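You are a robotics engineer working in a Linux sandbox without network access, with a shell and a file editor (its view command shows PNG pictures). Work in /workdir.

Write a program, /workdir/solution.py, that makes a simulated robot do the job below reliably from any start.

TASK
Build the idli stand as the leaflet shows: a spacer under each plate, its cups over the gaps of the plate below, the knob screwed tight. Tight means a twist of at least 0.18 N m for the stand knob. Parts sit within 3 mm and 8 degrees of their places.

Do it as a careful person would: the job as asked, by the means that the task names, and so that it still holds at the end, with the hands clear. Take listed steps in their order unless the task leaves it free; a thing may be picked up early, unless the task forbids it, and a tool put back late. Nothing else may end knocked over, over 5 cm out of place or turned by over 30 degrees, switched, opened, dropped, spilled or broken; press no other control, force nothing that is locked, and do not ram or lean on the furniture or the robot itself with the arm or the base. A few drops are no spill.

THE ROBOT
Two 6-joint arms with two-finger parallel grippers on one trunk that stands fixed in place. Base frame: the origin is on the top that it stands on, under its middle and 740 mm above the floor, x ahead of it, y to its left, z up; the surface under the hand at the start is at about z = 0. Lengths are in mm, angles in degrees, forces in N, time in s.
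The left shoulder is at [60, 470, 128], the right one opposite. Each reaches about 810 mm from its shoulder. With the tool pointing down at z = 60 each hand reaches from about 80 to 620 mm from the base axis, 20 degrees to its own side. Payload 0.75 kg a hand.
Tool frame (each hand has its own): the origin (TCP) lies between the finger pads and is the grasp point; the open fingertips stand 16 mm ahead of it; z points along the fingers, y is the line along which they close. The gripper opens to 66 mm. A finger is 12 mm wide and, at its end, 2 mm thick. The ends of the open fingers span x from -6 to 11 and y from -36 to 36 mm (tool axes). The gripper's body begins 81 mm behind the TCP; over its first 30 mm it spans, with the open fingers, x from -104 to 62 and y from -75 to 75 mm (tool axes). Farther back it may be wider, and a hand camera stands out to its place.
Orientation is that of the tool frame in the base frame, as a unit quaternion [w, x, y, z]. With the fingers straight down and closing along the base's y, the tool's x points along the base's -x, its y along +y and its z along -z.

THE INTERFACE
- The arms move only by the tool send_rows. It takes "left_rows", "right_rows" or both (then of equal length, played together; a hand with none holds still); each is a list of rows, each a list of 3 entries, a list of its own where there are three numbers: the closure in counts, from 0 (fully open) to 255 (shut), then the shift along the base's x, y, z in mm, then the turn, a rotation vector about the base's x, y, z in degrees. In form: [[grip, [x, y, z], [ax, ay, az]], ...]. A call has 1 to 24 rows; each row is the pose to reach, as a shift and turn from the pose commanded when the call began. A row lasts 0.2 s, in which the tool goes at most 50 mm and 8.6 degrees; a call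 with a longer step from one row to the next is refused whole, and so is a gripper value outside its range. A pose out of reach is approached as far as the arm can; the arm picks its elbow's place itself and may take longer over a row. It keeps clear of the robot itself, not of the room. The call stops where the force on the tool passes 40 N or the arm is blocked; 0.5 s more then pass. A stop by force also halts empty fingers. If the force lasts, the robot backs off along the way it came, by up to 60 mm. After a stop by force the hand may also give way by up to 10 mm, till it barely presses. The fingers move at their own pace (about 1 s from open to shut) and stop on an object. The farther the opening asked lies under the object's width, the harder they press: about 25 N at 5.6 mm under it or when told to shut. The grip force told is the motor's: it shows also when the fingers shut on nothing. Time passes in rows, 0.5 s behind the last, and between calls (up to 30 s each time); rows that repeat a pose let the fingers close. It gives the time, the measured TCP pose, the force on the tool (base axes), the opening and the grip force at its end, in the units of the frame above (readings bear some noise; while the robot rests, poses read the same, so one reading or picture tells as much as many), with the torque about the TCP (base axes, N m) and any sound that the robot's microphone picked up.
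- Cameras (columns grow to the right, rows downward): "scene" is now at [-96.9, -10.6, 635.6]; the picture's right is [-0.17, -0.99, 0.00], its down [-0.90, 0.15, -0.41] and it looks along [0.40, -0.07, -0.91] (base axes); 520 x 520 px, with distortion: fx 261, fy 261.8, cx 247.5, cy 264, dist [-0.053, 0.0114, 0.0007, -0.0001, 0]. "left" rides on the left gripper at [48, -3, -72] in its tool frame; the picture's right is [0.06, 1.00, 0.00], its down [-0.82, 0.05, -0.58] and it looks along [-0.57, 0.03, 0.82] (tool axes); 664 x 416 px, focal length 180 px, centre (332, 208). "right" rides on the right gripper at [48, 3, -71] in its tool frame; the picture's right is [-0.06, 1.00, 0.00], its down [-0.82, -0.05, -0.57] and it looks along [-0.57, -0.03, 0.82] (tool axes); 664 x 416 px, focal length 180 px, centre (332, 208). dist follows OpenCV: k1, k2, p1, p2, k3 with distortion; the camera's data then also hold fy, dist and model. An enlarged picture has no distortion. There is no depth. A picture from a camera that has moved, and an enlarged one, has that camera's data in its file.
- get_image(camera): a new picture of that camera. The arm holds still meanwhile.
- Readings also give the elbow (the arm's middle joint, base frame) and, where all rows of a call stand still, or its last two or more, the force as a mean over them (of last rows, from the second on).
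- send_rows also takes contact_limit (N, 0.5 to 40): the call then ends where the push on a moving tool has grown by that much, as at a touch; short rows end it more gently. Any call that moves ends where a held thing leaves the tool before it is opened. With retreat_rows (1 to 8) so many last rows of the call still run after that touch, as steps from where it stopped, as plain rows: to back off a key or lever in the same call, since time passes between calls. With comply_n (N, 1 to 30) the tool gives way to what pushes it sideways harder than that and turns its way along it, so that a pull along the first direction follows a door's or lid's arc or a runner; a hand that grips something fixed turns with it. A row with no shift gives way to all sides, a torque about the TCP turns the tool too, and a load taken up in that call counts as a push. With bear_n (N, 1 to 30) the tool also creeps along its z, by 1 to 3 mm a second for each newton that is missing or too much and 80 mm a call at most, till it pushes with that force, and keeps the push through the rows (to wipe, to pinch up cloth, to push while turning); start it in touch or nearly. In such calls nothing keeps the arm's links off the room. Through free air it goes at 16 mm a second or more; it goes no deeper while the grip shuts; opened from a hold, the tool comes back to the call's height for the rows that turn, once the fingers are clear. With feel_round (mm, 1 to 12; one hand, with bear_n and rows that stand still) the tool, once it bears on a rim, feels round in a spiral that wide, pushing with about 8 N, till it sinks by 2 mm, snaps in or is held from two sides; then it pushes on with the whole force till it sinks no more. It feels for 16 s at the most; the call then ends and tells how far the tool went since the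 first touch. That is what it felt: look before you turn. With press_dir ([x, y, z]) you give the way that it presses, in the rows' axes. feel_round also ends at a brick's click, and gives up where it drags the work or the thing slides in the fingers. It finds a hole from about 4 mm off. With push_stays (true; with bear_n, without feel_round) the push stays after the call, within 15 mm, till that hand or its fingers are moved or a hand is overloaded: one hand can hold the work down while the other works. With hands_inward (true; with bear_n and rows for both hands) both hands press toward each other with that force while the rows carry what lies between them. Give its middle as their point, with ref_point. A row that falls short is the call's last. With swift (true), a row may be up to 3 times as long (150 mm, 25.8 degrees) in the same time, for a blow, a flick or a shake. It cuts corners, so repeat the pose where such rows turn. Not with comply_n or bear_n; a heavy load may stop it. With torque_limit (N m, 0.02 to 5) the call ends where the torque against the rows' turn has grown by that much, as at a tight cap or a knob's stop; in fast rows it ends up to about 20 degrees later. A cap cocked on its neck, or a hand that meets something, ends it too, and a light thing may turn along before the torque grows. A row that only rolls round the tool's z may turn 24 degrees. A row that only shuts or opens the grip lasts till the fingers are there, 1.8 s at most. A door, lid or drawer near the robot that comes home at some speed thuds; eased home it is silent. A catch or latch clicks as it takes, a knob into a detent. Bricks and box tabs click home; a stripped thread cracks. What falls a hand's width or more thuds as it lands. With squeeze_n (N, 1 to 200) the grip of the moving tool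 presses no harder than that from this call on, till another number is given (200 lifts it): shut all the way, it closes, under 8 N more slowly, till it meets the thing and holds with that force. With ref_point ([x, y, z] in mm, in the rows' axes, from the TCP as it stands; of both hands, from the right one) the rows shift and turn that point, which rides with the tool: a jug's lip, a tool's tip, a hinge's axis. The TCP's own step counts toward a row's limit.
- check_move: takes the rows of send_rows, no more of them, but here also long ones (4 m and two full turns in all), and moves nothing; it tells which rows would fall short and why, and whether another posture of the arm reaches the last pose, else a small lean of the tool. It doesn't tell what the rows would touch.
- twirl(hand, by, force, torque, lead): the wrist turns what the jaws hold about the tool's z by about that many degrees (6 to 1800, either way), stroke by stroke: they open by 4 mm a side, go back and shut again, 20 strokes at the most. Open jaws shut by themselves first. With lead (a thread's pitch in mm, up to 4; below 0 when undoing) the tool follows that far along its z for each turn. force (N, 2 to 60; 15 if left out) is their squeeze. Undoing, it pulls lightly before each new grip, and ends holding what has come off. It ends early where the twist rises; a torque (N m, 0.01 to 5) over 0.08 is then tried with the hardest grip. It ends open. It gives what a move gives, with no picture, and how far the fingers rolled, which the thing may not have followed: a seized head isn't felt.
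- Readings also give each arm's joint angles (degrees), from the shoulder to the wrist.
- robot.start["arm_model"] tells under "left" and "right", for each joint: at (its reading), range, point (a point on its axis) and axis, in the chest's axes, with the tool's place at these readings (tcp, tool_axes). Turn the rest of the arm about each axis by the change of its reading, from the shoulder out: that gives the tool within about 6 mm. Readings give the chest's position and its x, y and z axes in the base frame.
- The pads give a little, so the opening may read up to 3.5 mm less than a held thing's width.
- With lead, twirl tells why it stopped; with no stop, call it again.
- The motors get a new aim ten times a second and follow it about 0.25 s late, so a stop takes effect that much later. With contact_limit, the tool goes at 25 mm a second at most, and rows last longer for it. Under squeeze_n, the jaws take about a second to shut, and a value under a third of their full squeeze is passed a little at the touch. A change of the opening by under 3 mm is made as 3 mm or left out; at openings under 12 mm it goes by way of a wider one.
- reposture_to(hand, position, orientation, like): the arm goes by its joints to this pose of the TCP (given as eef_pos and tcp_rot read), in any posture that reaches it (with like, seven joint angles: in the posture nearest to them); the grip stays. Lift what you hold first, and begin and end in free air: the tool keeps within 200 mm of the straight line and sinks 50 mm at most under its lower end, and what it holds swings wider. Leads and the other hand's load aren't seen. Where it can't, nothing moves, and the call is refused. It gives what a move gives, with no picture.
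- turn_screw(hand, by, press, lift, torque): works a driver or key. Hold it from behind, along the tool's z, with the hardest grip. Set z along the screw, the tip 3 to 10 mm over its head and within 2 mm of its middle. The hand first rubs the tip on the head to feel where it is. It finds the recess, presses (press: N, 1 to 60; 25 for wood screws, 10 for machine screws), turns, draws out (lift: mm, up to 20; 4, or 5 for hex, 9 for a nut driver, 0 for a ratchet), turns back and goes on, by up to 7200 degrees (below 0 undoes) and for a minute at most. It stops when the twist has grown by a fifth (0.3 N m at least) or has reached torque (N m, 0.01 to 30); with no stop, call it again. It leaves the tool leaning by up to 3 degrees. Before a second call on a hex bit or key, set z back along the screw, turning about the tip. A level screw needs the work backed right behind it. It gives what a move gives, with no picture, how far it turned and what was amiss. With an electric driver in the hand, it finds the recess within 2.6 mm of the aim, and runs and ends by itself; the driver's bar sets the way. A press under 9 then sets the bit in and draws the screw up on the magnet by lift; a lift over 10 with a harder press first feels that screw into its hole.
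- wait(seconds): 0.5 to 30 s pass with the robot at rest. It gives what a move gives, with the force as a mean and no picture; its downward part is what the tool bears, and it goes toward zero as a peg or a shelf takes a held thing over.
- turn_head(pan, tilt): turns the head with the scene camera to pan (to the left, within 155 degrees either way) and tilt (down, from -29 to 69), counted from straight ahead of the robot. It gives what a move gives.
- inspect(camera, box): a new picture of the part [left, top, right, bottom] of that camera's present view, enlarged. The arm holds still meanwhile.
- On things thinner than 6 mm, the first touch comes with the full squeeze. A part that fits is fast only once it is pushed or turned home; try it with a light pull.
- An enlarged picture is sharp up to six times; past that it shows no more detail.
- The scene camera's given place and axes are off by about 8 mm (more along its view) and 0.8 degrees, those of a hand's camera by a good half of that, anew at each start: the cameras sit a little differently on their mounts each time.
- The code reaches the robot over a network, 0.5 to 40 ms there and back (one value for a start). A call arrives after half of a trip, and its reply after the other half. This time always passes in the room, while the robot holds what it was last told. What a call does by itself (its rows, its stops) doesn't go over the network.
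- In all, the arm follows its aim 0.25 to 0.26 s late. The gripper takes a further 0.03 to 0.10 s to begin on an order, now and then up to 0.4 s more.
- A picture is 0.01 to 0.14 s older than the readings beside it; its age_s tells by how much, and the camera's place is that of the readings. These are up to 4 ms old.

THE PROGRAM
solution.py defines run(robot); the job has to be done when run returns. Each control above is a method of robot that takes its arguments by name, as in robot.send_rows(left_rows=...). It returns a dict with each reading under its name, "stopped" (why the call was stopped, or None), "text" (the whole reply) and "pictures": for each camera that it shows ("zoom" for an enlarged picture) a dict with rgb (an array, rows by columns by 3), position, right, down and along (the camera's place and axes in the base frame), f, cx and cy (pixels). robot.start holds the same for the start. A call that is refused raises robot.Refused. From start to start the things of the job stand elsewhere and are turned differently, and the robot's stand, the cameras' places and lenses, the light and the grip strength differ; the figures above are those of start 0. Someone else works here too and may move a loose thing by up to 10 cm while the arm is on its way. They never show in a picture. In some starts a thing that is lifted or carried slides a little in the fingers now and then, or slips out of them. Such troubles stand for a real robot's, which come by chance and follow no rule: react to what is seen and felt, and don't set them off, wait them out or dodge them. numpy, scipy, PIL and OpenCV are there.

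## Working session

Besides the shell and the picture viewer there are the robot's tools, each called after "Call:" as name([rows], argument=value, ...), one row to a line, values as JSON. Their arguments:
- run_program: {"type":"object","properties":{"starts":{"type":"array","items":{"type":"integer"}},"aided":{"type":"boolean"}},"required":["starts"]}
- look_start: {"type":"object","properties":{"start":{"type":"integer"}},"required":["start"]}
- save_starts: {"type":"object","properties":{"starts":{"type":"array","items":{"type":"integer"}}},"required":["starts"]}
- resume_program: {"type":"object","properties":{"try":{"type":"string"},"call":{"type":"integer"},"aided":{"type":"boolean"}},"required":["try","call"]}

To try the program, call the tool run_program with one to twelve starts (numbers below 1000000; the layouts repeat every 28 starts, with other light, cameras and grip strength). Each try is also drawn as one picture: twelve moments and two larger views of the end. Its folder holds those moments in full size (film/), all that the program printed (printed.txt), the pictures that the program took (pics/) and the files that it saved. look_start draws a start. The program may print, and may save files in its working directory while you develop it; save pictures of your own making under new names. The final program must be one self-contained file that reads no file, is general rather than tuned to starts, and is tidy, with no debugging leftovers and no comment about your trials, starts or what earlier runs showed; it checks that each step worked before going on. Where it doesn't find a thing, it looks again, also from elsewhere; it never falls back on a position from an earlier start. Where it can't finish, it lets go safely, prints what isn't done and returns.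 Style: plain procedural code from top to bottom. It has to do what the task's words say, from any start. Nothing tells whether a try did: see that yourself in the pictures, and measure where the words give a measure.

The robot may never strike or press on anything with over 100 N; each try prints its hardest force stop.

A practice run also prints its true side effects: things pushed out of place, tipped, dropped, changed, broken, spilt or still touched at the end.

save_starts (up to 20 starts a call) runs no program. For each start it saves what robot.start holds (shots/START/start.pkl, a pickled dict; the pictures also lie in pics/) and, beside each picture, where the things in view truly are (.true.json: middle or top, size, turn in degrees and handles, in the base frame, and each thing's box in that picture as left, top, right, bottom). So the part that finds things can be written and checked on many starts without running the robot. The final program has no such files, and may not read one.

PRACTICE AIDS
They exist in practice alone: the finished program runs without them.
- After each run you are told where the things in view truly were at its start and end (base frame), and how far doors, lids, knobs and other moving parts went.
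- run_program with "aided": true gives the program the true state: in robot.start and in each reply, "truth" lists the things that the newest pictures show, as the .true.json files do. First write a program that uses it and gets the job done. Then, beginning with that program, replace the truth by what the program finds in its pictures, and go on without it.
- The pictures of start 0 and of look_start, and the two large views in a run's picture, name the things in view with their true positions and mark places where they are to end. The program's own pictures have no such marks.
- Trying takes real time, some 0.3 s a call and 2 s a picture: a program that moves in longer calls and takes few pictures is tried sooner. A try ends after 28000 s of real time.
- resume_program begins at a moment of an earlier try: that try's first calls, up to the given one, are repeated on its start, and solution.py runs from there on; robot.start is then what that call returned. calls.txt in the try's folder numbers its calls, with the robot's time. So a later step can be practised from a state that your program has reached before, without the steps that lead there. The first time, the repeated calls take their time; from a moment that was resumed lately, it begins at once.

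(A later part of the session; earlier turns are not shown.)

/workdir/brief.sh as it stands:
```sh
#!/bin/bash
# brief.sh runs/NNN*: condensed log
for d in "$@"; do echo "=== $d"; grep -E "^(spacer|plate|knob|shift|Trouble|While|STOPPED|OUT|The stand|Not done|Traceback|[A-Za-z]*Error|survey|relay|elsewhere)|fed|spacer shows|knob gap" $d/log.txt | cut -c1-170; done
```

Call:
run_program(starts=[2,4,6,7,8,9,10,11,13,28,29,33])

```text
start 2: the program ran to its end; ended at 459 s after 368 calls; force stops 0; side effects: none; picture: runs/021_start2/film.png
truly, at the start (base frame, mm): idli stand base middle [311.0, -41.0, 79.0], turned -94.0 degrees; spacer middle [337.0, 90.0, 8.0], turned 118.0 degrees; idli plate middle [289.0, 244.0, 13.0], turned 22.0 degrees; spacer middle [451.0, 44.0, 8.0], turned -27.0 degrees; idli plate middle [168.0, -260.0, 13.0], turned -103.0 degrees; spacer middle [463.0, -130.0, 8.0], turned -44.0 degrees; idli plate middle [442.0, -359.0, 13.0], turned 119.0 degrees; stand knob middle [435.0, 89.0, 17.0], turned 90.0 degrees; leaflet middle [649.0, 114.0, 133.0], turned -93.0 degrees
truly, at the end (base frame, mm): idli stand base middle [311.0, -40.0, 79.0], turned -94.0 degrees; spacer middle [311.0, -40.0, 52.0], turned 138.0 degrees; idli plate middle [310.0, -40.0, 99.0], turned -4.0 degrees; spacer middle [311.0, -41.0, 86.0], turned -10.0 degrees; idli plate middle [310.0, -40.0, 65.0], turned -139.0 degrees; idli plate middle [310.0, -40.0, 133.0], turned 130.0 degrees; stand knob middle [311.0, -40.0, 170.0], turned 103.0 degrees; leaflet middle [649.0, 114.0, 133.0], turned -93.0 degrees
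Trouble: the spacer isn't where it was seen
Trouble: the knob doesn't show on the stand
Trouble: no knob was found within reach
Trouble: no knob was found within reach
Trouble: no knob was found within reach
Trouble: no knob was found within reach
Trouble: the knob isn't where it was seen
Trouble: the knob isn't where it was seen
Not done: 3 of 3 spacers and 3 of 3 plates are on, and the knob is not on.

start 4: the program ran to its end; ended at 307 s after 265 calls; force stops 0; side effects: none; picture: runs/021_start4/film.png
truly, at the start (base frame, mm): idli stand base middle [166.0, -59.0, 79.0], turned -90.0 degrees; spacer middle [252.0, 312.0, 8.0], turned -165.0 degrees; idli plate middle [88.0, 263.0, 13.0], turned -30.0 degrees; spacer middle [330.0, 113.0, 8.0], turned -6.0 degrees; idli plate middle [54.0, -272.0, 13.0], turned -176.0 degrees; spacer middle [360.0, -40.0, 8.0], turned -121.0 degrees; idli plate middle [442.0, -317.0, 13.0], turned 170.0 degrees; stand knob middle [288.0, 53.0, 17.0], turned -167.0 degrees; leaflet middle [514.0, 159.0, 133.0], turned -90.0 degrees
truly, at the end (base frame, mm): idli stand base middle [194.0, -74.0, 79.0], turned -90.0 degrees; spacer middle [194.0, -74.0, 102.0], turned 129.0 degrees; idli plate middle [88.0, 263.0, 13.0], turned -30.0 degrees; spacer middle [194.0, -74.0, 86.0], turned -33.0 degrees; idli plate middle [194.0, -73.0, 65.0], turned -135.0 degrees; spacer middle [193.0, -74.0, 52.0], turned 155.0 degrees; idli plate middle [442.0, -317.0, 13.0], turned 170.0 degrees; stand knob middle [288.0, 53.0, 17.0], turned -167.0 degrees; leaflet middle [514.0, 159.0, 133.0], turned -90.0 degrees
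shift right -15 34 [ 28. -10.   0.] 1.2
Trouble: the spacer isn't where it was seen
Trouble: the spacer doesn't show on the stand
Trouble: the spacer doesn't show on the stand
Trouble: the spacer isn't where it was seen
Trouble: the spacer isn't where it was seen
Trouble: no spacer was found within reach
Trouble: the spacer isn't where it was seen
Trouble: the spacer isn't where it was seen
Not done: 1 of 3 spacers and 1 of 3 plates are on, and the knob is not on.

start 6: the program ran to its end; ended at 466 s after 331 calls; force stops 0; side effects: none; picture: runs/021_start6/film.png
truly, at the start (base frame, mm): idli stand base middle [220.0, -33.0, 79.0], turned -89.0 degrees; spacer middle [296.0, 155.0, 8.0], turned 173.0 degrees; idli plate middle [138.0, 263.0, 13.0], turned 110.0 degrees; spacer middle [339.0, 233.0, 8.0], turned -142.0 degrees; idli plate middle [137.0, -256.0, 13.0], turned -125.0 degrees; spacer middle [448.0, -98.0, 8.0], turned -142.0 degrees; idli plate middle [395.0, -272.0, 13.0], turned 96.0 degrees; stand knob middle [362.0, 128.0, 17.0], turned -12.0 degrees; leaflet middle [564.0, 208.0, 133.0], turned -90.0 degrees
truly, at the end (base frame, mm): idli stand base middle [220.0, -37.0, 79.0], turned -89.0 degrees; spacer middle [220.0, -36.0, 52.0], turned 120.0 degrees; idli plate middle [220.0, -37.0, 133.0], turned 45.0 degrees; spacer middle [220.0, -37.0, 120.0], turned 164.0 degrees; idli plate middle [220.0, -37.0, 65.0], turned -134.0 degrees; idli plate middle [220.0, -37.0, 99.0], turned 90.0 degrees; stand knob middle [220.0, -37.0, 162.0], turned -89.0 degrees; leaflet middle [564.0, 208.0, 133.0], turned -90.0 degrees
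The stand is built and its knob is tight.

start 7: the program ran to its end; ended at 473 s after 337 calls; force stops 0; side effects: none; picture: runs/021_start7/film.png
truly, at the start (base frame, mm): idli stand base middle [369.0, 60.0, 79.0], turned -78.0 degrees; spacer middle [351.0, 284.0, 8.0], turned 156.0 degrees; idli plate middle [120.0, 189.0, 13.0], turned -133.0 degrees; spacer middle [354.0, 417.0, 8.0], turned 108.0 degrees; idli plate middle [226.0, -192.0, 13.0], turned -93.0 degrees; spacer middle [529.0, 50.0, 8.0], turned -2.0 degrees; idli plate middle [488.0, -164.0, 13.0], turned -15.0 degrees; stand knob middle [451.0, 259.0, 17.0], turned -171.0 degrees
truly, at the end (base frame, mm): idli stand base middle [368.0, 59.0, 79.0], turned -78.0 degrees; spacer middle [368.0, 59.0, 86.0], turned 140.0 degrees; idli plate middle [368.0, 60.0, 99.0], turned -78.0 degrees; spacer middle [368.0, 59.0, 120.0], turned 58.0 degrees; idli plate middle [368.0, 58.0, 133.0], turned -123.0 degrees; spacer middle [368.0, 59.0, 52.0], turned 0.0 degrees; idli plate middle [368.0, 59.0, 65.0], turned -33.0 degrees; stand knob middle [368.0, 59.0, 162.0], turned 143.0 degrees; leaflet middle [665.0, 265.0, 133.0], turned -89.0 degrees
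Trouble: the right arm was stopped: stopped in row 10 (right hand): the held thing left the tool; the commande
The stand is built and its knob is tight.

start 8: the program ran to its end; ended at 468 s after 326 calls; force stops 0; side effects: none; picture: runs/021_start8/film.png
truly, at the start (base frame, mm): idli stand base middle [185.0, 0.0, 79.0], turned -90.0 degrees; spacer middle [260.0, 269.0, 8.0], turned -107.0 degrees; idli plate middle [71.0, 222.0, 13.0], turned -170.0 degrees; spacer middle [355.0, 190.0, 8.0], turned -132.0 degrees; idli plate middle [127.0, -267.0, 13.0], turned -17.0 degrees; spacer middle [306.0, -43.0, 8.0], turned -176.0 degrees; idli plate middle [380.0, -223.0, 13.0], turned 46.0 degrees; stand knob middle [294.0, 207.0, 17.0], turned -177.0 degrees; leaflet middle [519.0, 194.0, 133.0], turned -90.0 degrees
truly, at the end (base frame, mm): idli stand base middle [183.0, 1.0, 79.0], turned -90.0 degrees; spacer middle [183.0, 1.0, 120.0], turned -173.0 degrees; idli plate middle [183.0, 2.0, 65.0], turned -135.0 degrees; spacer middle [183.0, 1.0, 86.0], turned 153.0 degrees; idli plate middle [184.0, 2.0, 99.0], turned -90.0 degrees; spacer middle [183.0, 1.0, 52.0], turned -120.0 degrees; idli plate middle [183.0, 1.0, 133.0], turned 44.0 degrees; stand knob middle [183.0, 1.0, 162.0], turned 93.0 degrees; leaflet middle [519.0, 194.0, 133.0], turned -90.0 degrees
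The stand is built and its knob is tight.

start 9: the program ran to its end; ended at 460 s after 337 calls; force stops 0; side effects: none; picture: runs/021_start9/film.png
truly, at the start (base frame, mm): idli stand base middle [191.0, 16.0, 79.0], turned -88.0 degrees; spacer middle [297.0, 284.0, 8.0], turned -133.0 degrees; idli plate middle [137.0, 271.0, 13.0], turned 32.0 degrees; spacer middle [314.0, 218.0, 8.0], turned 175.0 degrees; idli plate middle [110.0, -182.0, 13.0], turned -94.0 degrees; spacer middle [283.0, -165.0, 8.0], turned -41.0 degrees; idli plate middle [459.0, -228.0, 13.0], turned 78.0 degrees; stand knob middle [387.0, 243.0, 17.0], turned -22.0 degrees; leaflet middle [559.0, 200.0, 133.0], turned -90.0 degrees
truly, at the end (base frame, mm): idli stand base middle [191.0, 12.0, 79.0], turned -87.0 degrees; spacer middle [191.0, 11.0, 120.0], turned -129.0 degrees; idli plate middle [190.0, 11.0, 99.0], turned 92.0 degrees; spacer middle [191.0, 12.0, 86.0], turned 119.0 degrees; idli plate middle [190.0, 12.0, 65.0], turned -132.0 degrees; spacer middle [191.0, 12.0, 52.0], turned 6.0 degrees; idli plate middle [191.0, 12.0, 133.0], turned 137.0 degrees; stand knob middle [191.0, 12.0, 162.0], turned -111.0 degrees; leaflet middle [559.0, 200.0, 133.0], turned -90.0 degrees
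Trouble: the spacer isn't where it was seen
The stand is built and its knob is tight.

start 10: the program ran to its end; ended at 458 s after 320 calls; force stops 0; side effects: none; picture: runs/021_start10/film.png
truly, at the start (base frame, mm): idli stand base middle [188.0, -42.0, 79.0], turned -88.0 degrees; spacer middle [283.0, 122.0, 8.0], turned -93.0 degrees; idli plate middle [156.0, 269.0, 13.0], turned 33.0 degrees; spacer middle [409.0, 129.0, 8.0], turned -77.0 degrees; idli plate middle [238.0, -281.0, 13.0], turned -105.0 degrees; spacer middle [359.0, 162.0, 8.0], turned 1.0 degrees; idli plate middle [512.0, -206.0, 13.0], turned 153.0 degrees; stand knob middle [224.0, 100.0, 17.0], turned 57.0 degrees; leaflet middle [550.0, 175.0, 133.0], turned -89.0 degrees
truly, at the end (base frame, mm): idli stand base middle [189.0, -38.0, 79.0], turned -89.0 degrees; spacer middle [188.0, -38.0, 52.0], turned 144.0 degrees; idli plate middle [189.0, -38.0, 99.0], turned 1.0 degrees; spacer middle [189.0, -38.0, 120.0], turned -161.0 degrees; idli plate middle [189.0, -37.0, 65.0], turned -134.0 degrees; spacer middle [189.0, -38.0, 86.0], turned -70.0 degrees; idli plate middle [189.0, -38.0, 133.0], turned -135.0 degrees; stand knob middle [189.0, -38.0, 162.0], turned -5.0 degrees; leaflet middle [550.0, 175.0, 133.0], turned -89.0 degrees
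The stand is built and its knob is tight.

start 11: the program ran to its end; ended at 462 s after 329 calls; force stops 0; side effects: none; picture: runs/021_start11/film.png
truly, at the start (base frame, mm): idli stand base middle [260.0, 55.0, 79.0], turned -104.0 degrees; spacer middle [410.0, 359.0, 8.0], turned 12.0 degrees; idli plate middle [264.0, 361.0, 13.0], turned 159.0 degrees; spacer middle [456.0, 134.0, 8.0], turned -46.0 degrees; idli plate middle [143.0, -193.0, 13.0], turned -158.0 degrees; spacer middle [436.0, 287.0, 8.0], turned -115.0 degrees; idli plate middle [403.0, -184.0, 13.0], turned 105.0 degrees; stand knob middle [416.0, -13.0, 17.0], turned 59.0 degrees; leaflet middle [601.0, 196.0, 133.0], turned -87.0 degrees
truly, at the end (base frame, mm): idli stand base middle [260.0, 57.0, 79.0], turned -104.0 degrees; spacer middle [260.0, 57.0, 120.0], turned -54.0 degrees; idli plate middle [260.0, 57.0, 133.0], turned 118.0 degrees; spacer middle [260.0, 57.0, 52.0], turned -55.0 degrees; idli plate middle [260.0, 58.0, 65.0], turned -149.0 degrees; idli plate middle [260.0, 57.0, 99.0], turned 163.0 degrees; stand knob middle [260.0, 57.0, 162.0], turned 16.0 degrees; leaflet middle [601.0, 196.0, 133.0], turned -87.0 degrees
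The stand is built and its knob is tight.

start 13: the program ran to its end; ended at 481 s after 346 calls; force stops 0; side effects: none; picture: runs/021_start13/film.png
truly, at the start (base frame, mm): idli stand base middle [355.0, 26.0, 79.0], turned -86.0 degrees; spacer middle [475.0, 16.0, 8.0], turned -122.0 degrees; idli plate middle [286.0, 353.0, 13.0], turned 14.0 degrees; spacer middle [241.0, 180.0, 8.0], turned -59.0 degrees; idli plate middle [286.0, -252.0, 13.0], turned -108.0 degrees; spacer middle [494.0, 284.0, 8.0], turned 15.0 degrees; idli plate middle [567.0, -205.0, 13.0], turned 120.0 degrees; stand knob middle [502.0, 229.0, 17.0], turned -2.0 degrees; leaflet middle [649.0, 273.0, 133.0], turned -92.0 degrees
truly, at the end (base frame, mm): idli stand base middle [353.0, 28.0, 79.0], turned -87.0 degrees; spacer middle [353.0, 28.0, 52.0], turned -163.0 degrees; idli plate middle [353.0, 29.0, 133.0], turned -43.0 degrees; spacer middle [353.0, 29.0, 86.0], turned -58.0 degrees; idli plate middle [353.0, 28.0, 65.0], turned -132.0 degrees; idli plate middle [353.0, 28.0, 99.0], turned -178.0 degrees; stand knob middle [353.0, 28.0, 162.0], turned -57.0 degrees; leaflet middle [649.0, 273.0, 133.0], turned -92.0 degrees
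Trouble: the spacer isn't where it was seen
The stand is built and its knob is tight.

start 28: the program ran to its end; ended at 451 s after 317 calls; force stops 0; side effects: none; picture: runs/021_start28/film.png
truly, at the start (base frame, mm): idli stand base middle [202.0, -70.0, 79.0], turned -103.0 degrees; spacer middle [364.0, 172.0, 8.0], turned -82.0 degrees; idli plate middle [115.0, 168.0, 13.0], turned 97.0 degrees; spacer middle [300.0, 254.0, 8.0], turned 66.0 degrees; idli plate middle [232.0, -314.0, 13.0], turned -140.0 degrees; spacer middle [254.0, 93.0, 8.0], turned -25.0 degrees; idli plate middle [511.0, -255.0, 13.0], turned -75.0 degrees; stand knob middle [356.0, 13.0, 17.0], turned -24.0 degrees; leaflet middle [564.0, 126.0, 133.0], turned -90.0 degrees
truly, at the end (base frame, mm): idli stand base middle [204.0, -71.0, 79.0], turned -103.0 degrees; spacer middle [203.0, -71.0, 86.0], turned -121.0 degrees; idli plate middle [204.0, -71.0, 99.0], turned 76.0 degrees; spacer middle [204.0, -71.0, 120.0], turned 28.0 degrees; idli plate middle [203.0, -71.0, 65.0], turned -148.0 degrees; spacer middle [204.0, -70.0, 52.0], turned -64.0 degrees; idli plate middle [204.0, -71.0, 133.0], turned -59.0 degrees; stand knob middle [204.0, -71.0, 162.0], turned -33.0 degrees
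The stand is built and its knob is tight.

start 29: the program ran to its end; ended at 469 s after 330 calls; force stops 0; side effects: none; picture: runs/021_start29/film.png
truly, at the start (base frame, mm): idli stand base middle [221.0, 47.0, 79.0], turned -79.0 degrees; spacer middle [286.0, 324.0, 8.0], turned 26.0 degrees; idli plate middle [125.0, 282.0, 13.0], turned -87.0 degrees; spacer middle [297.0, 264.0, 8.0], turned -17.0 degrees; idli plate middle [142.0, -241.0, 13.0], turned 121.0 degrees; spacer middle [248.0, -93.0, 8.0], turned 36.0 degrees; idli plate middle [422.0, -300.0, 13.0], turned 27.0 degrees; stand knob middle [392.0, 104.0, 17.0], turned 46.0 degrees; leaflet middle [569.0, 287.0, 133.0], turned -89.0 degrees
truly, at the end (base frame, mm): idli stand base middle [220.0, 48.0, 79.0], turned -79.0 degrees; spacer middle [221.0, 48.0, 120.0], turned -4.0 degrees; idli plate middle [221.0, 48.0, 65.0], turned -124.0 degrees; spacer middle [220.0, 48.0, 86.0], turned -39.0 degrees; idli plate middle [221.0, 48.0, 99.0], turned -170.0 degrees; spacer middle [220.0, 48.0, 52.0], turned 54.0 degrees; idli plate middle [220.0, 48.0, 133.0], turned 54.0 degrees; stand knob middle [220.0, 48.0, 162.0], turned -73.0 degrees; leaflet middle [569.0, 287.0, 133.0], turned -89.0 degrees
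Trouble: the plate isn't where it was seen
The stand is built and its knob is tight.

start 33: the program ran to its end; ended at 446 s after 322 calls; force stops 0; side effects: none; picture: runs/021_start33/film.png
truly, at the start (base frame, mm): idli stand base middle [264.0, 9.0, 79.0], turned -89.0 degrees; spacer middle [429.0, 193.0, 8.0], turned -126.0 degrees; idli plate middle [152.0, 252.0, 13.0], turned 132.0 degrees; spacer middle [467.0, 129.0, 8.0], turned 162.0 degrees; idli plate middle [179.0, -295.0, 13.0], turned 100.0 degrees; spacer middle [409.0, -6.0, 8.0], turned -125.0 degrees; idli plate middle [437.0, -294.0, 13.0], turned 108.0 degrees; stand knob middle [469.0, 5.0, 17.0], turned 141.0 degrees; leaflet middle [615.0, 205.0, 133.0], turned -89.0 degrees
truly, at the end (base frame, mm): idli stand base middle [261.0, 17.0, 79.0], turned -91.0 degrees; spacer middle [261.0, 16.0, 120.0], turned -159.0 degrees; idli plate middle [260.0, 16.0, 65.0], turned 134.0 degrees; spacer middle [260.0, 16.0, 86.0], turned 136.0 degrees; idli plate middle [260.0, 17.0, 99.0], turned 88.0 degrees; spacer middle [261.0, 17.0, 52.0], turned -94.0 degrees; idli plate middle [261.0, 17.0, 133.0], turned 133.0 degrees; stand knob middle [261.0, 17.0, 162.0], turned 107.0 degrees; leaflet middle [615.0, 205.0, 133.0], turned -89.0 degrees
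The stand is built and its knob is tight.
```

```bash
cd /workdir; ls; ls dev; wc -l dev/p*.py; ./brief.sh runs/021_start2 runs/021_start4
```

```text
brief.sh
build.py
dev
mont.py
pics
runs
shots
show.py
solution.py
start0
base.py
cal.pkl
cal.py
cal2.py
debug.py
geom.pkl
geom.py
lib.py
p0_head.py
p1_geometry.py
p2_edges.py
p3_things.py
p4_map.py
p5_arm.py
p6_look.py
p7_plan.py
p8_handle.py
p9_job.py
rect.py
x1.py
x2.py
x3.py
x4.py
x5.py
   30 dev/p0_head.py
   80 dev/p1_geometry.py
  200 dev/p2_edges.py
  120 dev/p3_things.py
  100 dev/p4_map.py
  225 dev/p5_arm.py
  226 dev/p6_look.py
  169 dev/p7_plan.py
  206 dev/p8_handle.py
  222 dev/p9_job.py
 1578 total
=== runs/021_start2
survey [('p', [289.0, 230.0]), ('p', [162.0, -273.0]), ('p', [436.0, -375.0]), ('s', [448.0, 28.0]), ('s', [335.0, 76.0]), ('k', [432.0, 73.0]), ('s', [458.0, -145.0])] [
spacer left 15 -85 -65 1.2 t 34.4 call 53
Trouble: the spacer isn't where it was seen
  spacer shows [0.12 0.09 0.09 0.1  0.09]
survey [('p', [289.0, 230.0]), ('p', [162.0, -273.0]), ('p', [436.0, -375.0]), ('s', [448.0, 28.0]), ('s', [268.0, 97.0]), ('k', [432.0, 74.0]), ('s', [458.0, -146.0])] [
spacer left 15 -101 -65 1.3 t 65.8 call 67
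  fed 9 [-0.57 -0.28 10.02 -0.39 -0.08  0.01]
  spacer shows [0.15 0.22 0.35 0.35 0.27]
plate right 0 83 46 0.1 t 56.0 call 88
  fed 9 [-1.06 -0.18 10.6   0.07  0.14  0.15]
  spacer shows [0.15 0.15 0.11 0.11 0.12]
spacer left 22 -79 -65 2.3 t 98.6 call 112
  fed 9 [-1.16 -0.33  8.72  0.03  0.12 -0.07]
  spacer shows [0.12 0.2  0.21 0.3  0.2 ]
plate left 15 -36 -63 1.0 t 164.5 call 137
  fed 9 [-0.08  0.1   9.71 -0.02 -0.06 -0.01]
  spacer shows [0.09 0.08 0.08 0.07 0.07]
spacer right 15 99 59 1.7 t 130.2 call 163
  fed 9 [ 0.47 -0.79  6.59 -0.05 -0.1   0.18]
  spacer shows [0.12 0.2  0.34 0.35 0.32]
plate right 0 34 46 0.1 t 225.5 call 184
  fed 9 [-0.08 -0.56 12.9   0.38 -0.28  0.02]
knob left 15 -77 -65 1.4 t 196.4 call 207
  fed 9 [-0.2   0.1   6.03  0.4   0.09 -0.28]
Trouble: the knob doesn't show on the stand
survey [] [[570.0, 314.0], [544.0, -108.0]]
elsewhere right [446. -73.   0.] []
elsewhere right [ 430. -300.    0.] []
elsewhere right [ 260. -130.    0.] []
elsewhere right [ 110. -220.    0.] []
elsewhere left [446. -73.   0.] []
elsewhere left [430. 300.   0.] []
elsewhere left [260. 130.   0.] []
elsewhere left [110. 220.   0.] []
Trouble: no knob was found within reach
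survey [] [[570.0, 314.0], [544.0, -108.0]]
elsewhere right [446. -73.   0.] []
elsewhere right [ 430. -300.    0.] []
elsewhere right [ 260. -130.    0.] []
elsewhere right [ 110. -220.    0.] []
elsewhere left [446. -73.   0.] []
elsewhere left [430. 300.   0.] []
elsewhere left [260. 130.   0.] []
elsewhere left [110. 220.   0.] []
Trouble: no knob was found within reach
survey [] [[570.0, 314.0], [544.0, -108.0]]
elsewhere right [446. -73.   0.] []
elsewhere right [ 430. -300.    0.] []
elsewhere right [ 260. -130.    0.] []
elsewhere right [ 110. -220.    0.] []
elsewhere left [446. -73.   0.] []
elsewhere left [430. 300.   0.] []
elsewhere left [260. 130.   0.] []
elsewhere left [110. 220.   0.] []
Trouble: no knob was found within reach
survey [] [[570.0, 314.0], [544.0, -108.0]]
elsewhere right [446. -73.   0.] []
elsewhere right [ 430. -300.    0.] []
elsewhere right [ 260. -130.    0.] []
elsewhere right [ 110. -220.    0.] []
elsewhere left [446. -73.   0.] []
elsewhere left [430. 300.   0.] []
elsewhere left [260. 130.   0.] []
elsewhere left [110. 220.   0.] []
Trouble: no knob was found within reach
survey [] [[570.0, 314.0], [544.0, -108.0]]
elsewhere right [446. -73.   0.] []
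elsewhere right [ 430. -300.    0.] [('k', [489.0, -186.0])]
knob right 8 34 59 0.3 t 437.4 call 350
Trouble: the knob isn't where it was seen
survey [] [[570.0, 314.0], [544.0, -108.0]]
elsewhere right [446. -73.   0.] []
elsewhere right [ 430. -300.    0.] [('k', [544.0, 339.0])]
knob left 22 -15 -65 1.5 t 427.4 call 366
Trouble: the knob isn't where it was seen
Not done: 3 of 3 spacers and 3 of 3 plates are on, and the knob is not on.
=== runs/021_start4
survey [('p', [66.0, -268.0]), ('p', [95.0, 268.0]), ('p', [454.0, -309.0]), ('s', [338.0, 120.0]), ('s', [258.0, 318.0]), ('s', [369.0, -33.0]), ('k', [298.0, 60.0])] [[
shift right -15 34 [ 28. -10.   0.] 1.2
spacer right 8 55 91 0.6 t 77.1 call 68
Trouble: the spacer isn't where it was seen
  spacer shows [0.18 0.12 0.13 0.09 0.09]
survey [('p', [66.0, -268.0]), ('p', [95.0, 268.0]), ('p', [454.0, -309.0]), ('s', [338.0, 120.0]), ('s', [258.0, 318.0]), ('s', [377.0, 64.0]), ('k', [298.0, 60.0])] [[4
spacer left 15 -32 -105 1.8 t 32.5 call 84
  fed 9 [0.05 0.67 4.79 0.45 0.24 0.06]
  fed 15 [ 0.61  0.82 14.11  0.32 -0.01 -0.17]
  spacer shows [0.4  0.39 0.38 0.26 0.23]
plate right -22 18 59 2.9 t 89.5 call 106
  fed 9 [-0.27 -0.75  9.4   0.06  0.09  0.13]
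  spacer shows [0.12 0.12 0.12 0.12 0.11]
spacer left 15 -82 -105 1.3 t 124.7 call 130
  fed 9 [ 0.1   0.55  5.79  0.05 -0.12 -0.1 ]
  fed 15 [-1.14  0.96 12.98  0.16  0.14  0.01]
  spacer shows [0.2  0.23 0.23 0.17 0.18]
Trouble: the spacer doesn't show on the stand
  spacer shows [0.2  0.24 0.23 0.18 0.16]
survey [('p', [95.0, 268.0]), ('p', [454.0, -309.0]), ('s', [258.0, 318.0]), ('k', [298.0, 60.0])] [[430.0, 379.0], [430.0, -43.0]]
elsewhere right [340. -95.   0.] [('p', [95.0, 268.0]), ('p', [454.0, -309.0]), ('s', [258.0, 318.0]), ('k', [298.0, 60.0]), ('s', [355.0, 432.0])]
spacer left 15 -37 -105 1.2 t 189.9 call 167
  fed 9 [-0.6   1.21  9.05  0.18  0.09  0.16]
  spacer shows [0.12 0.16 0.15 0.15 0.16]
Trouble: the spacer doesn't show on the stand
  spacer shows [0.13 0.15 0.14 0.22 0.18]
survey [('p', [95.0, 268.0]), ('p', [454.0, -309.0]), ('k', [298.0, 60.0])] [[430.0, 379.0], [430.0, -43.0]]
elsewhere right [340. -98.   0.] [('p', [95.0, 268.0]), ('p', [454.0, -309.0]), ('k', [298.0, 60.0]), ('s', [309.0, 107.0]), ('s', [172.0, 327.0])]
spacer left 15 -86 -105 1.5 t 231.5 call 202
Trouble: the spacer isn't where it was seen
  spacer shows [0.13 0.16 0.15 0.22 0.17]
survey [('p', [95.0, 268.0]), ('p', [454.0, -309.0]), ('k', [298.0, 60.0]), ('s', [172.0, 327.0])] [[430.0, 379.0], [430.0, -43.0]]
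elsewhere right [340. -98.   0.] [('p', [95.0, 268.0]), ('p', [454.0, -309.0]), ('k', [298.0, 60.0]), ('s', [172.0, 327.0]), ('s', [375.0, 416.0])]
spacer left 15 -10 -105 1.2 t 250.2 call 218
Trouble: the spacer isn't where it was seen
  spacer shows [0.13 0.16 0.15 0.19 0.15]
survey [('p', [95.0, 268.0]), ('p', [454.0, -309.0]), ('k', [298.0, 60.0]), ('s', [172.0, 327.0])] [[430.0, 379.0], [430.0, -43.0]]
elsewhere right [340. -98.   0.] [('p', [95.0, 268.0]), ('p', [454.0, -309.0]), ('k', [298.0, 60.0]), ('s', [172.0, 327.0]), ('s', [132.0, 524.0])]
Trouble: no spacer was found within reach
  spacer shows [0.11 0.13 0.16 0.22 0.15]
survey [('p', [95.0, 268.0]), ('p', [454.0, -309.0]), ('k', [298.0, 60.0]), ('s', [172.0, 327.0])] [[430.0, 379.0], [430.0, -43.0]]
elsewhere right [340. -98.   0.] [('p', [95.0, 268.0]), ('p', [454.0, -309.0]), ('k', [298.0, 60.0]), ('s', [172.0, 327.0]), ('s', [349.0, 413.0])]
spacer left 15 -11 -105 1.2 t 265.1 call 247
Trouble: the spacer isn't where it was seen
  spacer shows [0.15 0.17 0.15 0.22 0.16]
survey [('p', [95.0, 268.0]), ('p', [454.0, -309.0]), ('k', [297.0, 60.0]), ('s', [172.0, 327.0])] [[430.0, 379.0], [430.0, -43.0]]
elsewhere right [340. -98.   0.] [('p', [95.0, 268.0]), ('p', [454.0, -309.0]), ('k', [297.0, 60.0]), ('s', [172.0, 327.0]), ('s', [351.0, 346.0])]
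spacer left 15 -23 -105 1.2 t 295.1 call 263
Trouble: the spacer isn't where it was seen
Not done: 1 of 3 spacers and 1 of 3 plates are on, and the knob is not on.
```

```bash
cd /workdir; cat dev/p0_head.py dev/p1_geometry.py dev/p2_edges.py dev/p3_things.py
```

```text
"""Build the idli stand: spacer and plate three times over, then the knob, screwed tight.

Lengths are in mm, angles in degrees, poses are 4 x 4 matrices.
"""

import cv2
import numpy as np
from scipy.optimize import least_squares
from scipy.spatial.transform import Rotation


# The parts. A plate's origin is the middle of its flat upper face.
PLATE_RADIUS = 86.0
PLATE_REST = 12.0           # upper face of a plate that lies on the table
BASE_REST = 30.0            # upper face of the base's own plate
HUB_RADIUS, HUB_TOP, HUB_BOTTOM = 11.0, 14.0, -4.0
ROD_TOP = 129.0             # over the base's plate
STOREY = 34.0               # from one plate of the stand to the next
SPACER_RADIUS, SPACER_HEIGHT = 9.0, 16.0
KNOB_RADIUS, KNOB_HEIGHT, KNOB_NECK_RADIUS, KNOB_NECK = 15.6, 33.0, 10.0, 19.0
KNOB_SEAT = 3 * STOREY + HUB_TOP            # over the base's plate
ROD_RADIUS = 4.0

LEAFLET_HEIGHT, LEAFLET_LEAN = 265.0, 24.0
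CARRY_HEIGHT = 185.0        # of a carried part's origin, clear of the rod

# The corners of a fingertip in the tool frame.
TIP_NEAR, TIP_FAR, TIP_AHEAD = 8.6, -1.7, 16.0


# ---------------------------------------------------------------- geometry

UP = np.array([0.0, 0.0, 1.0])


def turn(vector):
    """Rotation matrix of a rotation vector in degrees."""
    return cv2.Rodrigues(np.radians(np.asarray(vector, float)))[0]


def turn_vector(matrix):
    return Rotation.from_matrix(matrix).as_rotvec(degrees=True)


def frame(rotation=None, position=(0, 0, 0)):
    pose = np.eye(4)
    if rotation is not None:
        pose[:3, :3] = rotation
    pose[:3, 3] = position
    return pose


def inverse(pose):
    return frame(pose[:3, :3].T, -pose[:3, :3].T @ pose[:3, 3])


def apply(pose, points):
    return np.asarray(points, float) @ pose[:3, :3].T + pose[:3, 3]


def shifted(pose, shift):
    return frame(pose[:3, :3], pose[:3, 3] + shift)


def nudged(pose, step):
    """The pose shifted by step[:3] and turned about its own origin by step[3:]."""
    return frame(turn(step[3:]) @ pose[:3, :3], pose[:3, 3] + step[:3])


def difference(pose, start):
    """The step that nudges start into pose."""
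    return np.r_[pose[:3, 3] - start[:3, 3], turn_vector(pose[:3, :3] @ start[:3, :3].T)]


def upright(position, yaw=0.0):
    return frame(turn([0, 0, yaw]), position)


def yaw_of(pose):
    return np.degrees(np.arctan2(pose[1, 0] - pose[0, 1], pose[0, 0] + pose[1, 1]))


def wrap(angle, period=360.0):
    return (angle + period / 2) % period - period / 2


def unit(vector):
    return vector / np.linalg.norm(vector, axis=-1, keepdims=True)


def heading(angle):
    return np.array([np.cos(np.radians(angle)), np.sin(np.radians(angle)), 0.0])


def align(a, b):
    """The smallest rotation that takes direction a to direction b."""
    axis = np.cross(a, b)
    size = np.linalg.norm(axis)
    return turn(axis / max(size, 1e-12) * np.degrees(np.arctan2(size, np.dot(a, b))))


def angle_between(a, b):
    return np.degrees(np.arctan2(np.linalg.norm(np.cross(a, b)), np.dot(a, b)))


def distance(a, b):
    """Distance of two points as seen from above."""
    return float(np.hypot(a[0] - b[0], a[1] - b[1]))


# ---------------------------------------------------------------- pictures and edge models

def make_view(picture):
    """A picture with its lens and with the camera's pose as the robot tells it."""
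    axes = np.array([picture["right"], picture["down"], picture["along"]], float).T
    u, _, vt = np.linalg.svd(axes)
    rgb = np.asarray(picture["rgb"], np.float32)
    return {"rgb": rgb, "f": float(picture["f"]),
            "centre": np.array([picture["cx"], picture["cy"]]) - 0.5,
            "told": frame(u @ vt, picture["position"])}


def project(view, points):
    """Pixels of points that are given in the camera's frame."""
    points = np.asarray(points, float)
    return view["centre"] + view["f"] * points[..., :2] / np.maximum(points[..., 2:], 1e-3)


def ray(view, pixels):
    flat = (np.asarray(pixels, float) - view["centre"]) / view["f"]
    return np.concatenate([flat, np.ones_like(flat[..., :1])], -1)


def inside(view, pixels, margin=2):
    height, width = view["rgb"].shape[:2]
    return np.all((pixels >= margin) & (pixels <= np.array([width, height]) - 1 - margin), -1)


def sample(image, pixels):
    pixels = np.asarray(pixels, np.float32)
    return cv2.remap(image, pixels[..., 0], pixels[..., 1], cv2.INTER_LINEAR,
                     borderMode=cv2.BORDER_REPLICATE)


def slopes(view, blur):
    """Colour gradients of the picture along its columns and rows."""
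    key = ("slopes", round(blur, 1))
    if key not in view:
        soft = cv2.GaussianBlur(view["rgb"], (0, 0), key[1])
        view[key] = [cv2.Scharr(soft, cv2.CV_32F, *axis) / 100 for axis in ((1, 0), (0, 1))]
    return view[key]


def circle(centre, radius, count, weight=1.0, hole=0):
    """Edge points of a level circle: rows of place, tangent, weight and hole number.

    A hole is dark inside, and as glare changes its apparent size only its middle counts.
    The number -1 marks the outline of something dark.
    """
    angles = (np.arange(count) + 0.5) * 2 * np.pi / count
    out = np.stack([np.cos(angles), np.sin(angles), 0 * angles], 1)
    return np.c_[centre + radius * out, np.cross(UP, out),
                 np.full(count, weight), np.full(count, hole)]


def edge_normals(view, pose, edges):
    points = apply(pose, edges[:, :3])
    pixels = project(view, points)
    along = unit(project(view, points + 0.01 * edges[:, 3:6] @ pose[:3, :3].T) - pixels + 1e-12)
    return pixels, np.stack([-along[:, 1], along[:, 0]], 1), points[:, 2] > 5


def find_edges(view, pose, edges, reach):
    """For each model point the picture's edge within reach (pixels) along its normal."""
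    pixels, normals, ahead = edge_normals(view, pose, edges)
    steps = np.linspace(-reach, reach, 25)
    spots = pixels[:, None] + steps[None, :, None] * normals[:, None]
    gx, gy = (sample(image, spots) for image in slopes(view, float(np.clip(reach / 5, 0.6, 2.5))))
    across = gx * normals[:, None, :1] + gy * normals[:, None, 1:]
    aside = gy * normals[:, None, :1] - gx * normals[:, None, 1:]
    strength = np.linalg.norm(across, axis=2)
    good = (strength > 1.5 * np.linalg.norm(aside, axis=2)) & (strength > 0.35)
    good &= (edges[:, 7:8] == 0) | (across.sum(2) > 0)
    good[:, 1:-1] &= (strength[:, 1:-1] >= strength[:, :-2]) & (strength[:, 1:-1] > strength[:, 2:])
    good[:, [0, -1]] = False
    merit = good * np.sqrt(strength) * (1 - 0.7 * (steps / reach) ** 2)
    best = np.clip(merit.argmax(1), 1, len(steps) - 2)
    rows = np.arange(len(best))
    low, mid, high = (strength[rows, best + k] for k in (-1, 0, 1))
    offset = steps[best] + (steps[1] - steps[0]) * (high - low) / (2 * (2 * mid - low - high) + 1e-9)
    seen = ahead & inside(view, pixels)
    found = seen & (merit.max(1) > 0)
    hole = np.maximum(edges[:, 7], 0).astype(int)
    count = np.bincount(hole, found)
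    offset -= (hole > 0) * (np.bincount(hole, offset * found) / np.maximum(count, 1))[hole]
    found &= (hole == 0) | (count >= 0.8 * np.bincount(hole))[hole]
    return pixels + (offset * found)[:, None] * normals, normals, found, np.minimum(mid / 2, 1), seen


def fit_edges(view, pose, model, reaches, slack):
    """Refine an object's pose in the camera's frame so that its edges meet the picture's.

    model is an array of edge points or a function of the pose that gives one, reaches are
    the search widths in mm, slack is how far (mm, degrees) the pose may stray from the guess.
    """
    guess = pose
    prior = 1 / np.repeat(np.asarray(slack, float), 3)
    for reach in reaches:
        edges = model(pose) if callable(model) else model
        scale = view["f"] / max(pose[2, 3], 30)
        reach = max(reach * scale, 1.3)
        targets, normals, found, clear, seen = find_edges(view, pose, edges, reach)
        width = max(reach / 4, 0.3)
        for _ in range(4):
            points = apply(pose, edges[:, :3])
            miss = ((targets - project(view, points)) * normals).sum(1)
            depth = np.maximum(points[:, 2:], 5)
            pull = np.c_[normals, -(normals * points[:, :2]).sum(1) / depth[:, 0]] * view["f"] / depth
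            jacobian = np.c_[pull, np.radians(np.cross(points - pose[:3, 3], pull))]
            weight = found * clear * edges[:, 6] / (1 + (miss / width) ** 2) ** 2 / (2 * width) ** 2
            information = jacobian.T @ (jacobian * weight[:, None]) + np.diag(prior ** 2)
            pose = nudged(pose, np.linalg.solve(
                information, jacobian.T @ (weight * miss) - prior ** 2 * difference(pose, guess)))
    hit = found * np.exp(-(miss / (1.5 * width)) ** 2)
    return {"pose": pose, "covariance": np.linalg.inv(information), "hit": hit, "seen": seen,
            "score": float((hit * edges[:, 6]).sum() / edges[:, 6].sum())}


def rectify(view, pose, half, step):
    """The picture as it lies on the plane z = 0 of pose, half mm to each side."""
    axis = np.arange(-round(half / step), round(half / step) + 1) * step
    x, y = np.meshgrid(axis, axis)
    points = apply(pose, np.stack([x, y, 0 * x], -1))
    pixels = project(view, points)
    blur = max(0.4 * step * view["f"] / max(pose[2, 3], 30), 0.3)
    image = sample(cv2.GaussianBlur(view["rgb"], (0, 0), blur), pixels)
    return image, inside(view, pixels, 1) & (points[..., 2] > 5)


def edge_field(image, valid, blur):
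    """Edge directions (as doubled angles) with their strength levelled out."""
    tone = 40 * np.log(image + 25)
    gx, gy = (cv2.Scharr(tone, cv2.CV_32F, *axis) / 32 for axis in ((1, 0), (0, 1)))
    xx, yy, xy = (gx * gx).sum(2), (gy * gy).sum(2), (gx * gy).sum(2)
    gain = valid / (cv2.GaussianBlur(xx + yy, (0, 0), 1.2) + 3)
    field = np.stack([(xx - yy) * gain, 2 * xy * gain], -1).astype(np.float32)
    return cv2.GaussianBlur(field, (0, 0), blur)


def search_edges(view, poses, edges, spread, step, yaws, sizes):
    """Coarse search round each of the poses; gives the best places, the best first."""
    radius = int(np.ceil(np.hypot(edges[:, 0], edges[:, 1]).max() * max(sizes) / step)) + 1
    stencils = []
    for yaw in yaws:
        points, along = (edges[:, k:k + 3] @ turn([0, 0, yaw]).T for k in (0, 3))
        marks = np.stack([along[:, 1] ** 2 - along[:, 0] ** 2, -2 * along[:, 0] * along[:, 1]], 1)
        for size in sizes:
            stencil = np.zeros((2 * radius + 1, 2 * radius + 1, 2), np.float32)
            cells = np.round(points[:, :2] * size / step).astype(int) + radius
            np.add.at(stencil, (cells[:, 1], cells[:, 0]), marks * edges[:, 6:7] / edges[:, 6].sum())
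            stencils.append((yaw, size, stencil))
    places = []
    for pose in poses:
        field = edge_field(*rectify(view, pose, radius * step + spread, step), 0.9)
        for yaw, size, stencil in stencils:
            scores = cv2.matchTemplate(field, stencil, cv2.TM_CCORR)
            _, score, _, cell = cv2.minMaxLoc(scores)
            offset = (np.array(cell) - (len(scores) - 1) / 2) * step
            place = pose @ upright([*offset, 0], yaw)
            place[:3, 3] /= size
            places.append((score, place))
    return [place for _, place in sorted(places, key=lambda item: -item[0])]


# ---------------------------------------------------------------- plates

HOLES = [radius * heading(45 + 90 * k + side)
         for k in range(4) for radius, side in ((61, 0), (72, -6), (72, 6))]
HOLE_EDGES = np.vstack([circle(place, 1.8, 10, 1.5, k + 1) for k, place in enumerate(HOLES)])
CUP_EDGES = np.vstack([circle(51.03 * heading(90 * k), 29.3, 60, 0.6) for k in range(4)])
RIM_EDGES = circle(1.6 * UP, 86.1, 150, 0.4)
OUTLINE_EDGES = np.vstack([CUP_EDGES, RIM_EDGES])
PLATE_EDGES = np.vstack([HOLE_EDGES, OUTLINE_EDGES])


def refine_plate(view, pose):
    pose = fit_edges(view, pose, OUTLINE_EDGES, (4, 3, 2), (30, 8))["pose"]
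    fit = fit_edges(view, pose, PLATE_EDGES, (2, 1.5, 1, 0.8, 0.8), (30, 8))
    holes, cups, _ = np.split(fit["hit"], np.cumsum([len(HOLE_EDGES), len(CUP_EDGES)]))
    fit["holes"], fit["cups"] = int((holes.reshape(12, -1).mean(1) > 0.45).sum()), cups.mean()
    return fit


def find_plate(view, guess, spread=12, yaw_spread=12, lean=0, depth=0.06):
    """A plate's pose in the camera's frame near guess, or None where none shows."""
    leans = [(0, 0)] + [lean * heading(angle)[:2] for angle in range(0, 360, 60) if lean]
    poses = [guess @ frame(turn([x, y, 0])) for x, y in leans]
    yaws = np.arange(-round(yaw_spread / 4), round(yaw_spread / 4) + 1) * 4
    sizes = 1.03 ** np.arange(-round(depth / 0.03), round(depth / 0.03) + 1)
    best = None
    for place in search_edges(view, poses, PLATE_EDGES, spread, 2.0, yaws, sizes)[:6]:
        fit = refine_plate(view, place)
        if best is None or fit["score"] > best["score"]:
            best = fit
        if best["holes"] >= 8 and best["score"] > 0.45:
            break
    best = max(best, refine_plate(view, best["pose"]), key=lambda fit: fit["score"])
    return best if best["cups"] + 0.02 * best["holes"] > 0.42 else None


# ---------------------------------------------------------------- fingers, spacers and the knob

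def line(start, end, count, weight=1.0):
    """Edge points of a straight line; the thing lies to its left in the picture."""
    start, end = np.asarray(start, float), np.asarray(end, float)
    points = start + np.linspace(0.1, 0.9, count)[:, None] * (end - start)
    return np.c_[points, np.tile(unit(end - start), (count, 1)), np.full(count, weight), np.zeros(count)]


def finger_edges():
    """Outline of the open fingertips in the tool frame."""
    near, far = np.array([TIP_NEAR, 33, TIP_AHEAD]), np.array([TIP_FAR, 33, TIP_AHEAD])
    strokes = [(near + [3.1, 3.66, -12], near + [0, 0.73, 0], 16), (near, far, 12),
               (far, far + [-4.07, 0, -24], 20)]
    mirror = np.array([1, -1, 1])
    return np.vstack([line(a, b, n) for a, b, n in strokes]
                     + [line(b * mirror, a * mirror, n) for a, b, n in strokes])


def cylinder_outline(pose, radius, low, high, weight=1.0, ends=(True, True)):
    """Outline of a cylinder along z, as the camera sees it."""
    eye = inverse(pose)[:3, 3]
    parts = []
    for height, outward, wanted in ((low, -1, ends[0]), (high, 1, ends[1])):
        ring = circle(height * UP, radius, 48, weight)
        side_shows = ring[:, :2] @ eye[:2] > radius ** 2
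        face_shows = (eye[2] - height) * outward > 0
        ring[:, 3:6] *= 1 if eye[2] > height else -1
        parts.append(ring[wanted & (side_shows != face_shows)])
    if np.hypot(*eye[:2]) > radius:
        toward = np.degrees(np.arctan2(eye[1], eye[0]))
        half = np.degrees(np.arccos(radius / np.hypot(*eye[:2])))
        right, left = radius * heading(toward + half), radius * heading(toward - half)
        parts += [line(right + low * UP, right + high * UP, 14, weight),
                  line(left + high * UP, left + low * UP, 14, weight)]
    return np.vstack(parts)


def knob_edges(pose):
    """Outline of the knob; its origin is the middle of the neck's end."""
    eye = inverse(pose)[:3, 3]
    neck = cylinder_outline(pose, KNOB_NECK_RADIUS, 0, KNOB_NECK, 1.0, (True, False))
    head = cylinder_outline(pose, KNOB_RADIUS, KNOB_NECK, KNOB_HEIGHT - 0.4, 0.5)
    head[abs(head[:, 5]) > 0.5, 6] = 0.05
    if eye[2] > KNOB_NECK:
        share = (KNOB_NECK - neck[:, 2:3]) / (eye[2] - neck[:, 2:3])
        crossing = neck[:, :2] + share * (eye[:2] - neck[:, :2])
        neck = neck[np.linalg.norm(crossing, axis=1) > KNOB_RADIUS + 0.5]
    edges = np.vstack([neck, head])
    edges[:, 7] = -1
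    return edges


def search_dark(view, pose, edges, spread, step):
    """Shift pose (across and along the sight) till the outline best encloses something black."""
    pixels, normals, _ = edge_normals(view, pose, edges)
    points = apply(pose, edges[:, :3])
    sight = unit(points.mean(0))
    axes = align(UP, sight)
    scale = view["f"] / points[:, 2].mean()
    grey = cv2.GaussianBlur(view["rgb"].mean(2), (0, 0), max(0.4 * step * scale, 0.5))
    tone = np.log(grey + 15)
    across = np.arange(-spread[0], spread[0] + step / 2, step)
    best = (-np.inf, pose)
    for depth in np.arange(-spread[1], spread[1] + step, 2 * step):
        x, y = (grid.ravel() for grid in np.meshgrid(across, across))
        shifts = np.stack([x, y, np.full_like(x, depth)], 1) @ axes.T
        pixels = project(view, points + shifts[:, None])
        inner, outer = (sample(tone, pixels + side * step * scale * normals) for side in (-1, 1))
        scores = (np.clip(outer - inner, -0.6, 0.6) * inside(view, pixels)) @ edges[:, 6]
        if scores.max() > best[0]:
            best = (scores.max(), shifted(pose, shifts[scores.argmax()]))
    return best[1]


def find_fingers(view, guess):
    """The tool's pose in the frame of its camera, from the open fingertips."""
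    edges = finger_edges()
    pose = search_dark(view, guess, edges, (12, 20), 1.0)
    fit = fit_edges(view, pose, edges, (2, 1.5, 1, 0.6, 0.4), (20, 0.3))
    return fit if fit["score"] > 0.5 else None


def find_knob(view, guess, spread=15, lean=2.0):
    """The knob's pose in the camera's frame near guess, or None."""
    pose = search_dark(view, guess, knob_edges(guess), (spread, max(spread - 5, 0)), 1.0)
    fit = fit_edges(view, pose, knob_edges, (3, 2, 1.5, 1, 1, 0.8), (spread / 5, lean))
    middle = project(view, apply(fit["pose"], [[0, 0, KNOB_NECK]]))[None]
    black = sample(view["rgb"], middle).mean() < 0.75 * np.percentile(view["rgb"].mean(2), 80)
    return fit if fit["score"] > 0.35 and black else None


FACE_EDGES = np.vstack([circle(SPACER_HEIGHT * UP, 8.55, 60), circle(SPACER_HEIGHT * UP, 5.65, 40)])


def spacer_edges(pose):
    """Top face, bore and outline of a spacer; its origin is the middle of its underside."""
    eye = inverse(pose)[:3, 3]
    bore = circle((SPACER_HEIGHT - 1.15) * UP, 4.5, 32, 0.7)
    rise = eye - bore[:, :3]
    clear = np.linalg.norm(bore[:, :2] + rise[:, :2] * 1.15 / rise[:, 2:], axis=1) < 5.4
    shoulder = circle((SPACER_HEIGHT - 0.45) * UP, 9.0, 60, 0.5)
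    near = shoulder[:, :2] @ unit(eye[:2]) > -2
    return np.vstack([FACE_EDGES, bore[clear], shoulder[near],
                      cylinder_outline(pose, 9.0, 0.45, SPACER_HEIGHT - 0.45, 0.5, (True, False))])


def find_spacer(view, guess, spread=12, depth=0.12, lean=2.0):
    """A spacer's pose in the camera's frame near guess, or None."""
    top = frame(position=SPACER_HEIGHT * UP)
    tilts = [(0, 0)] + [1.5 * lean * heading(angle)[:2] for angle in range(0, 360, 60) if lean > 3]
    poses = [guess @ top @ frame(turn([x, y, 0])) for x, y in tilts]
    sizes = 1.025 ** np.arange(-round(depth / 0.025), round(depth / 0.025) + 1)
    places = search_edges(view, poses, FACE_EDGES, spread, 0.35, [0], sizes)
    fits = [fit_edges(view, place @ inverse(top), spacer_edges, (0.6, 0.4, 0.3, 0.2, 0.2), (10, lean))
            for place in places[:7]]
    fit = max(fits, key=lambda each: each["score"])
    return fit if fit["score"] > 0.4 else None
```

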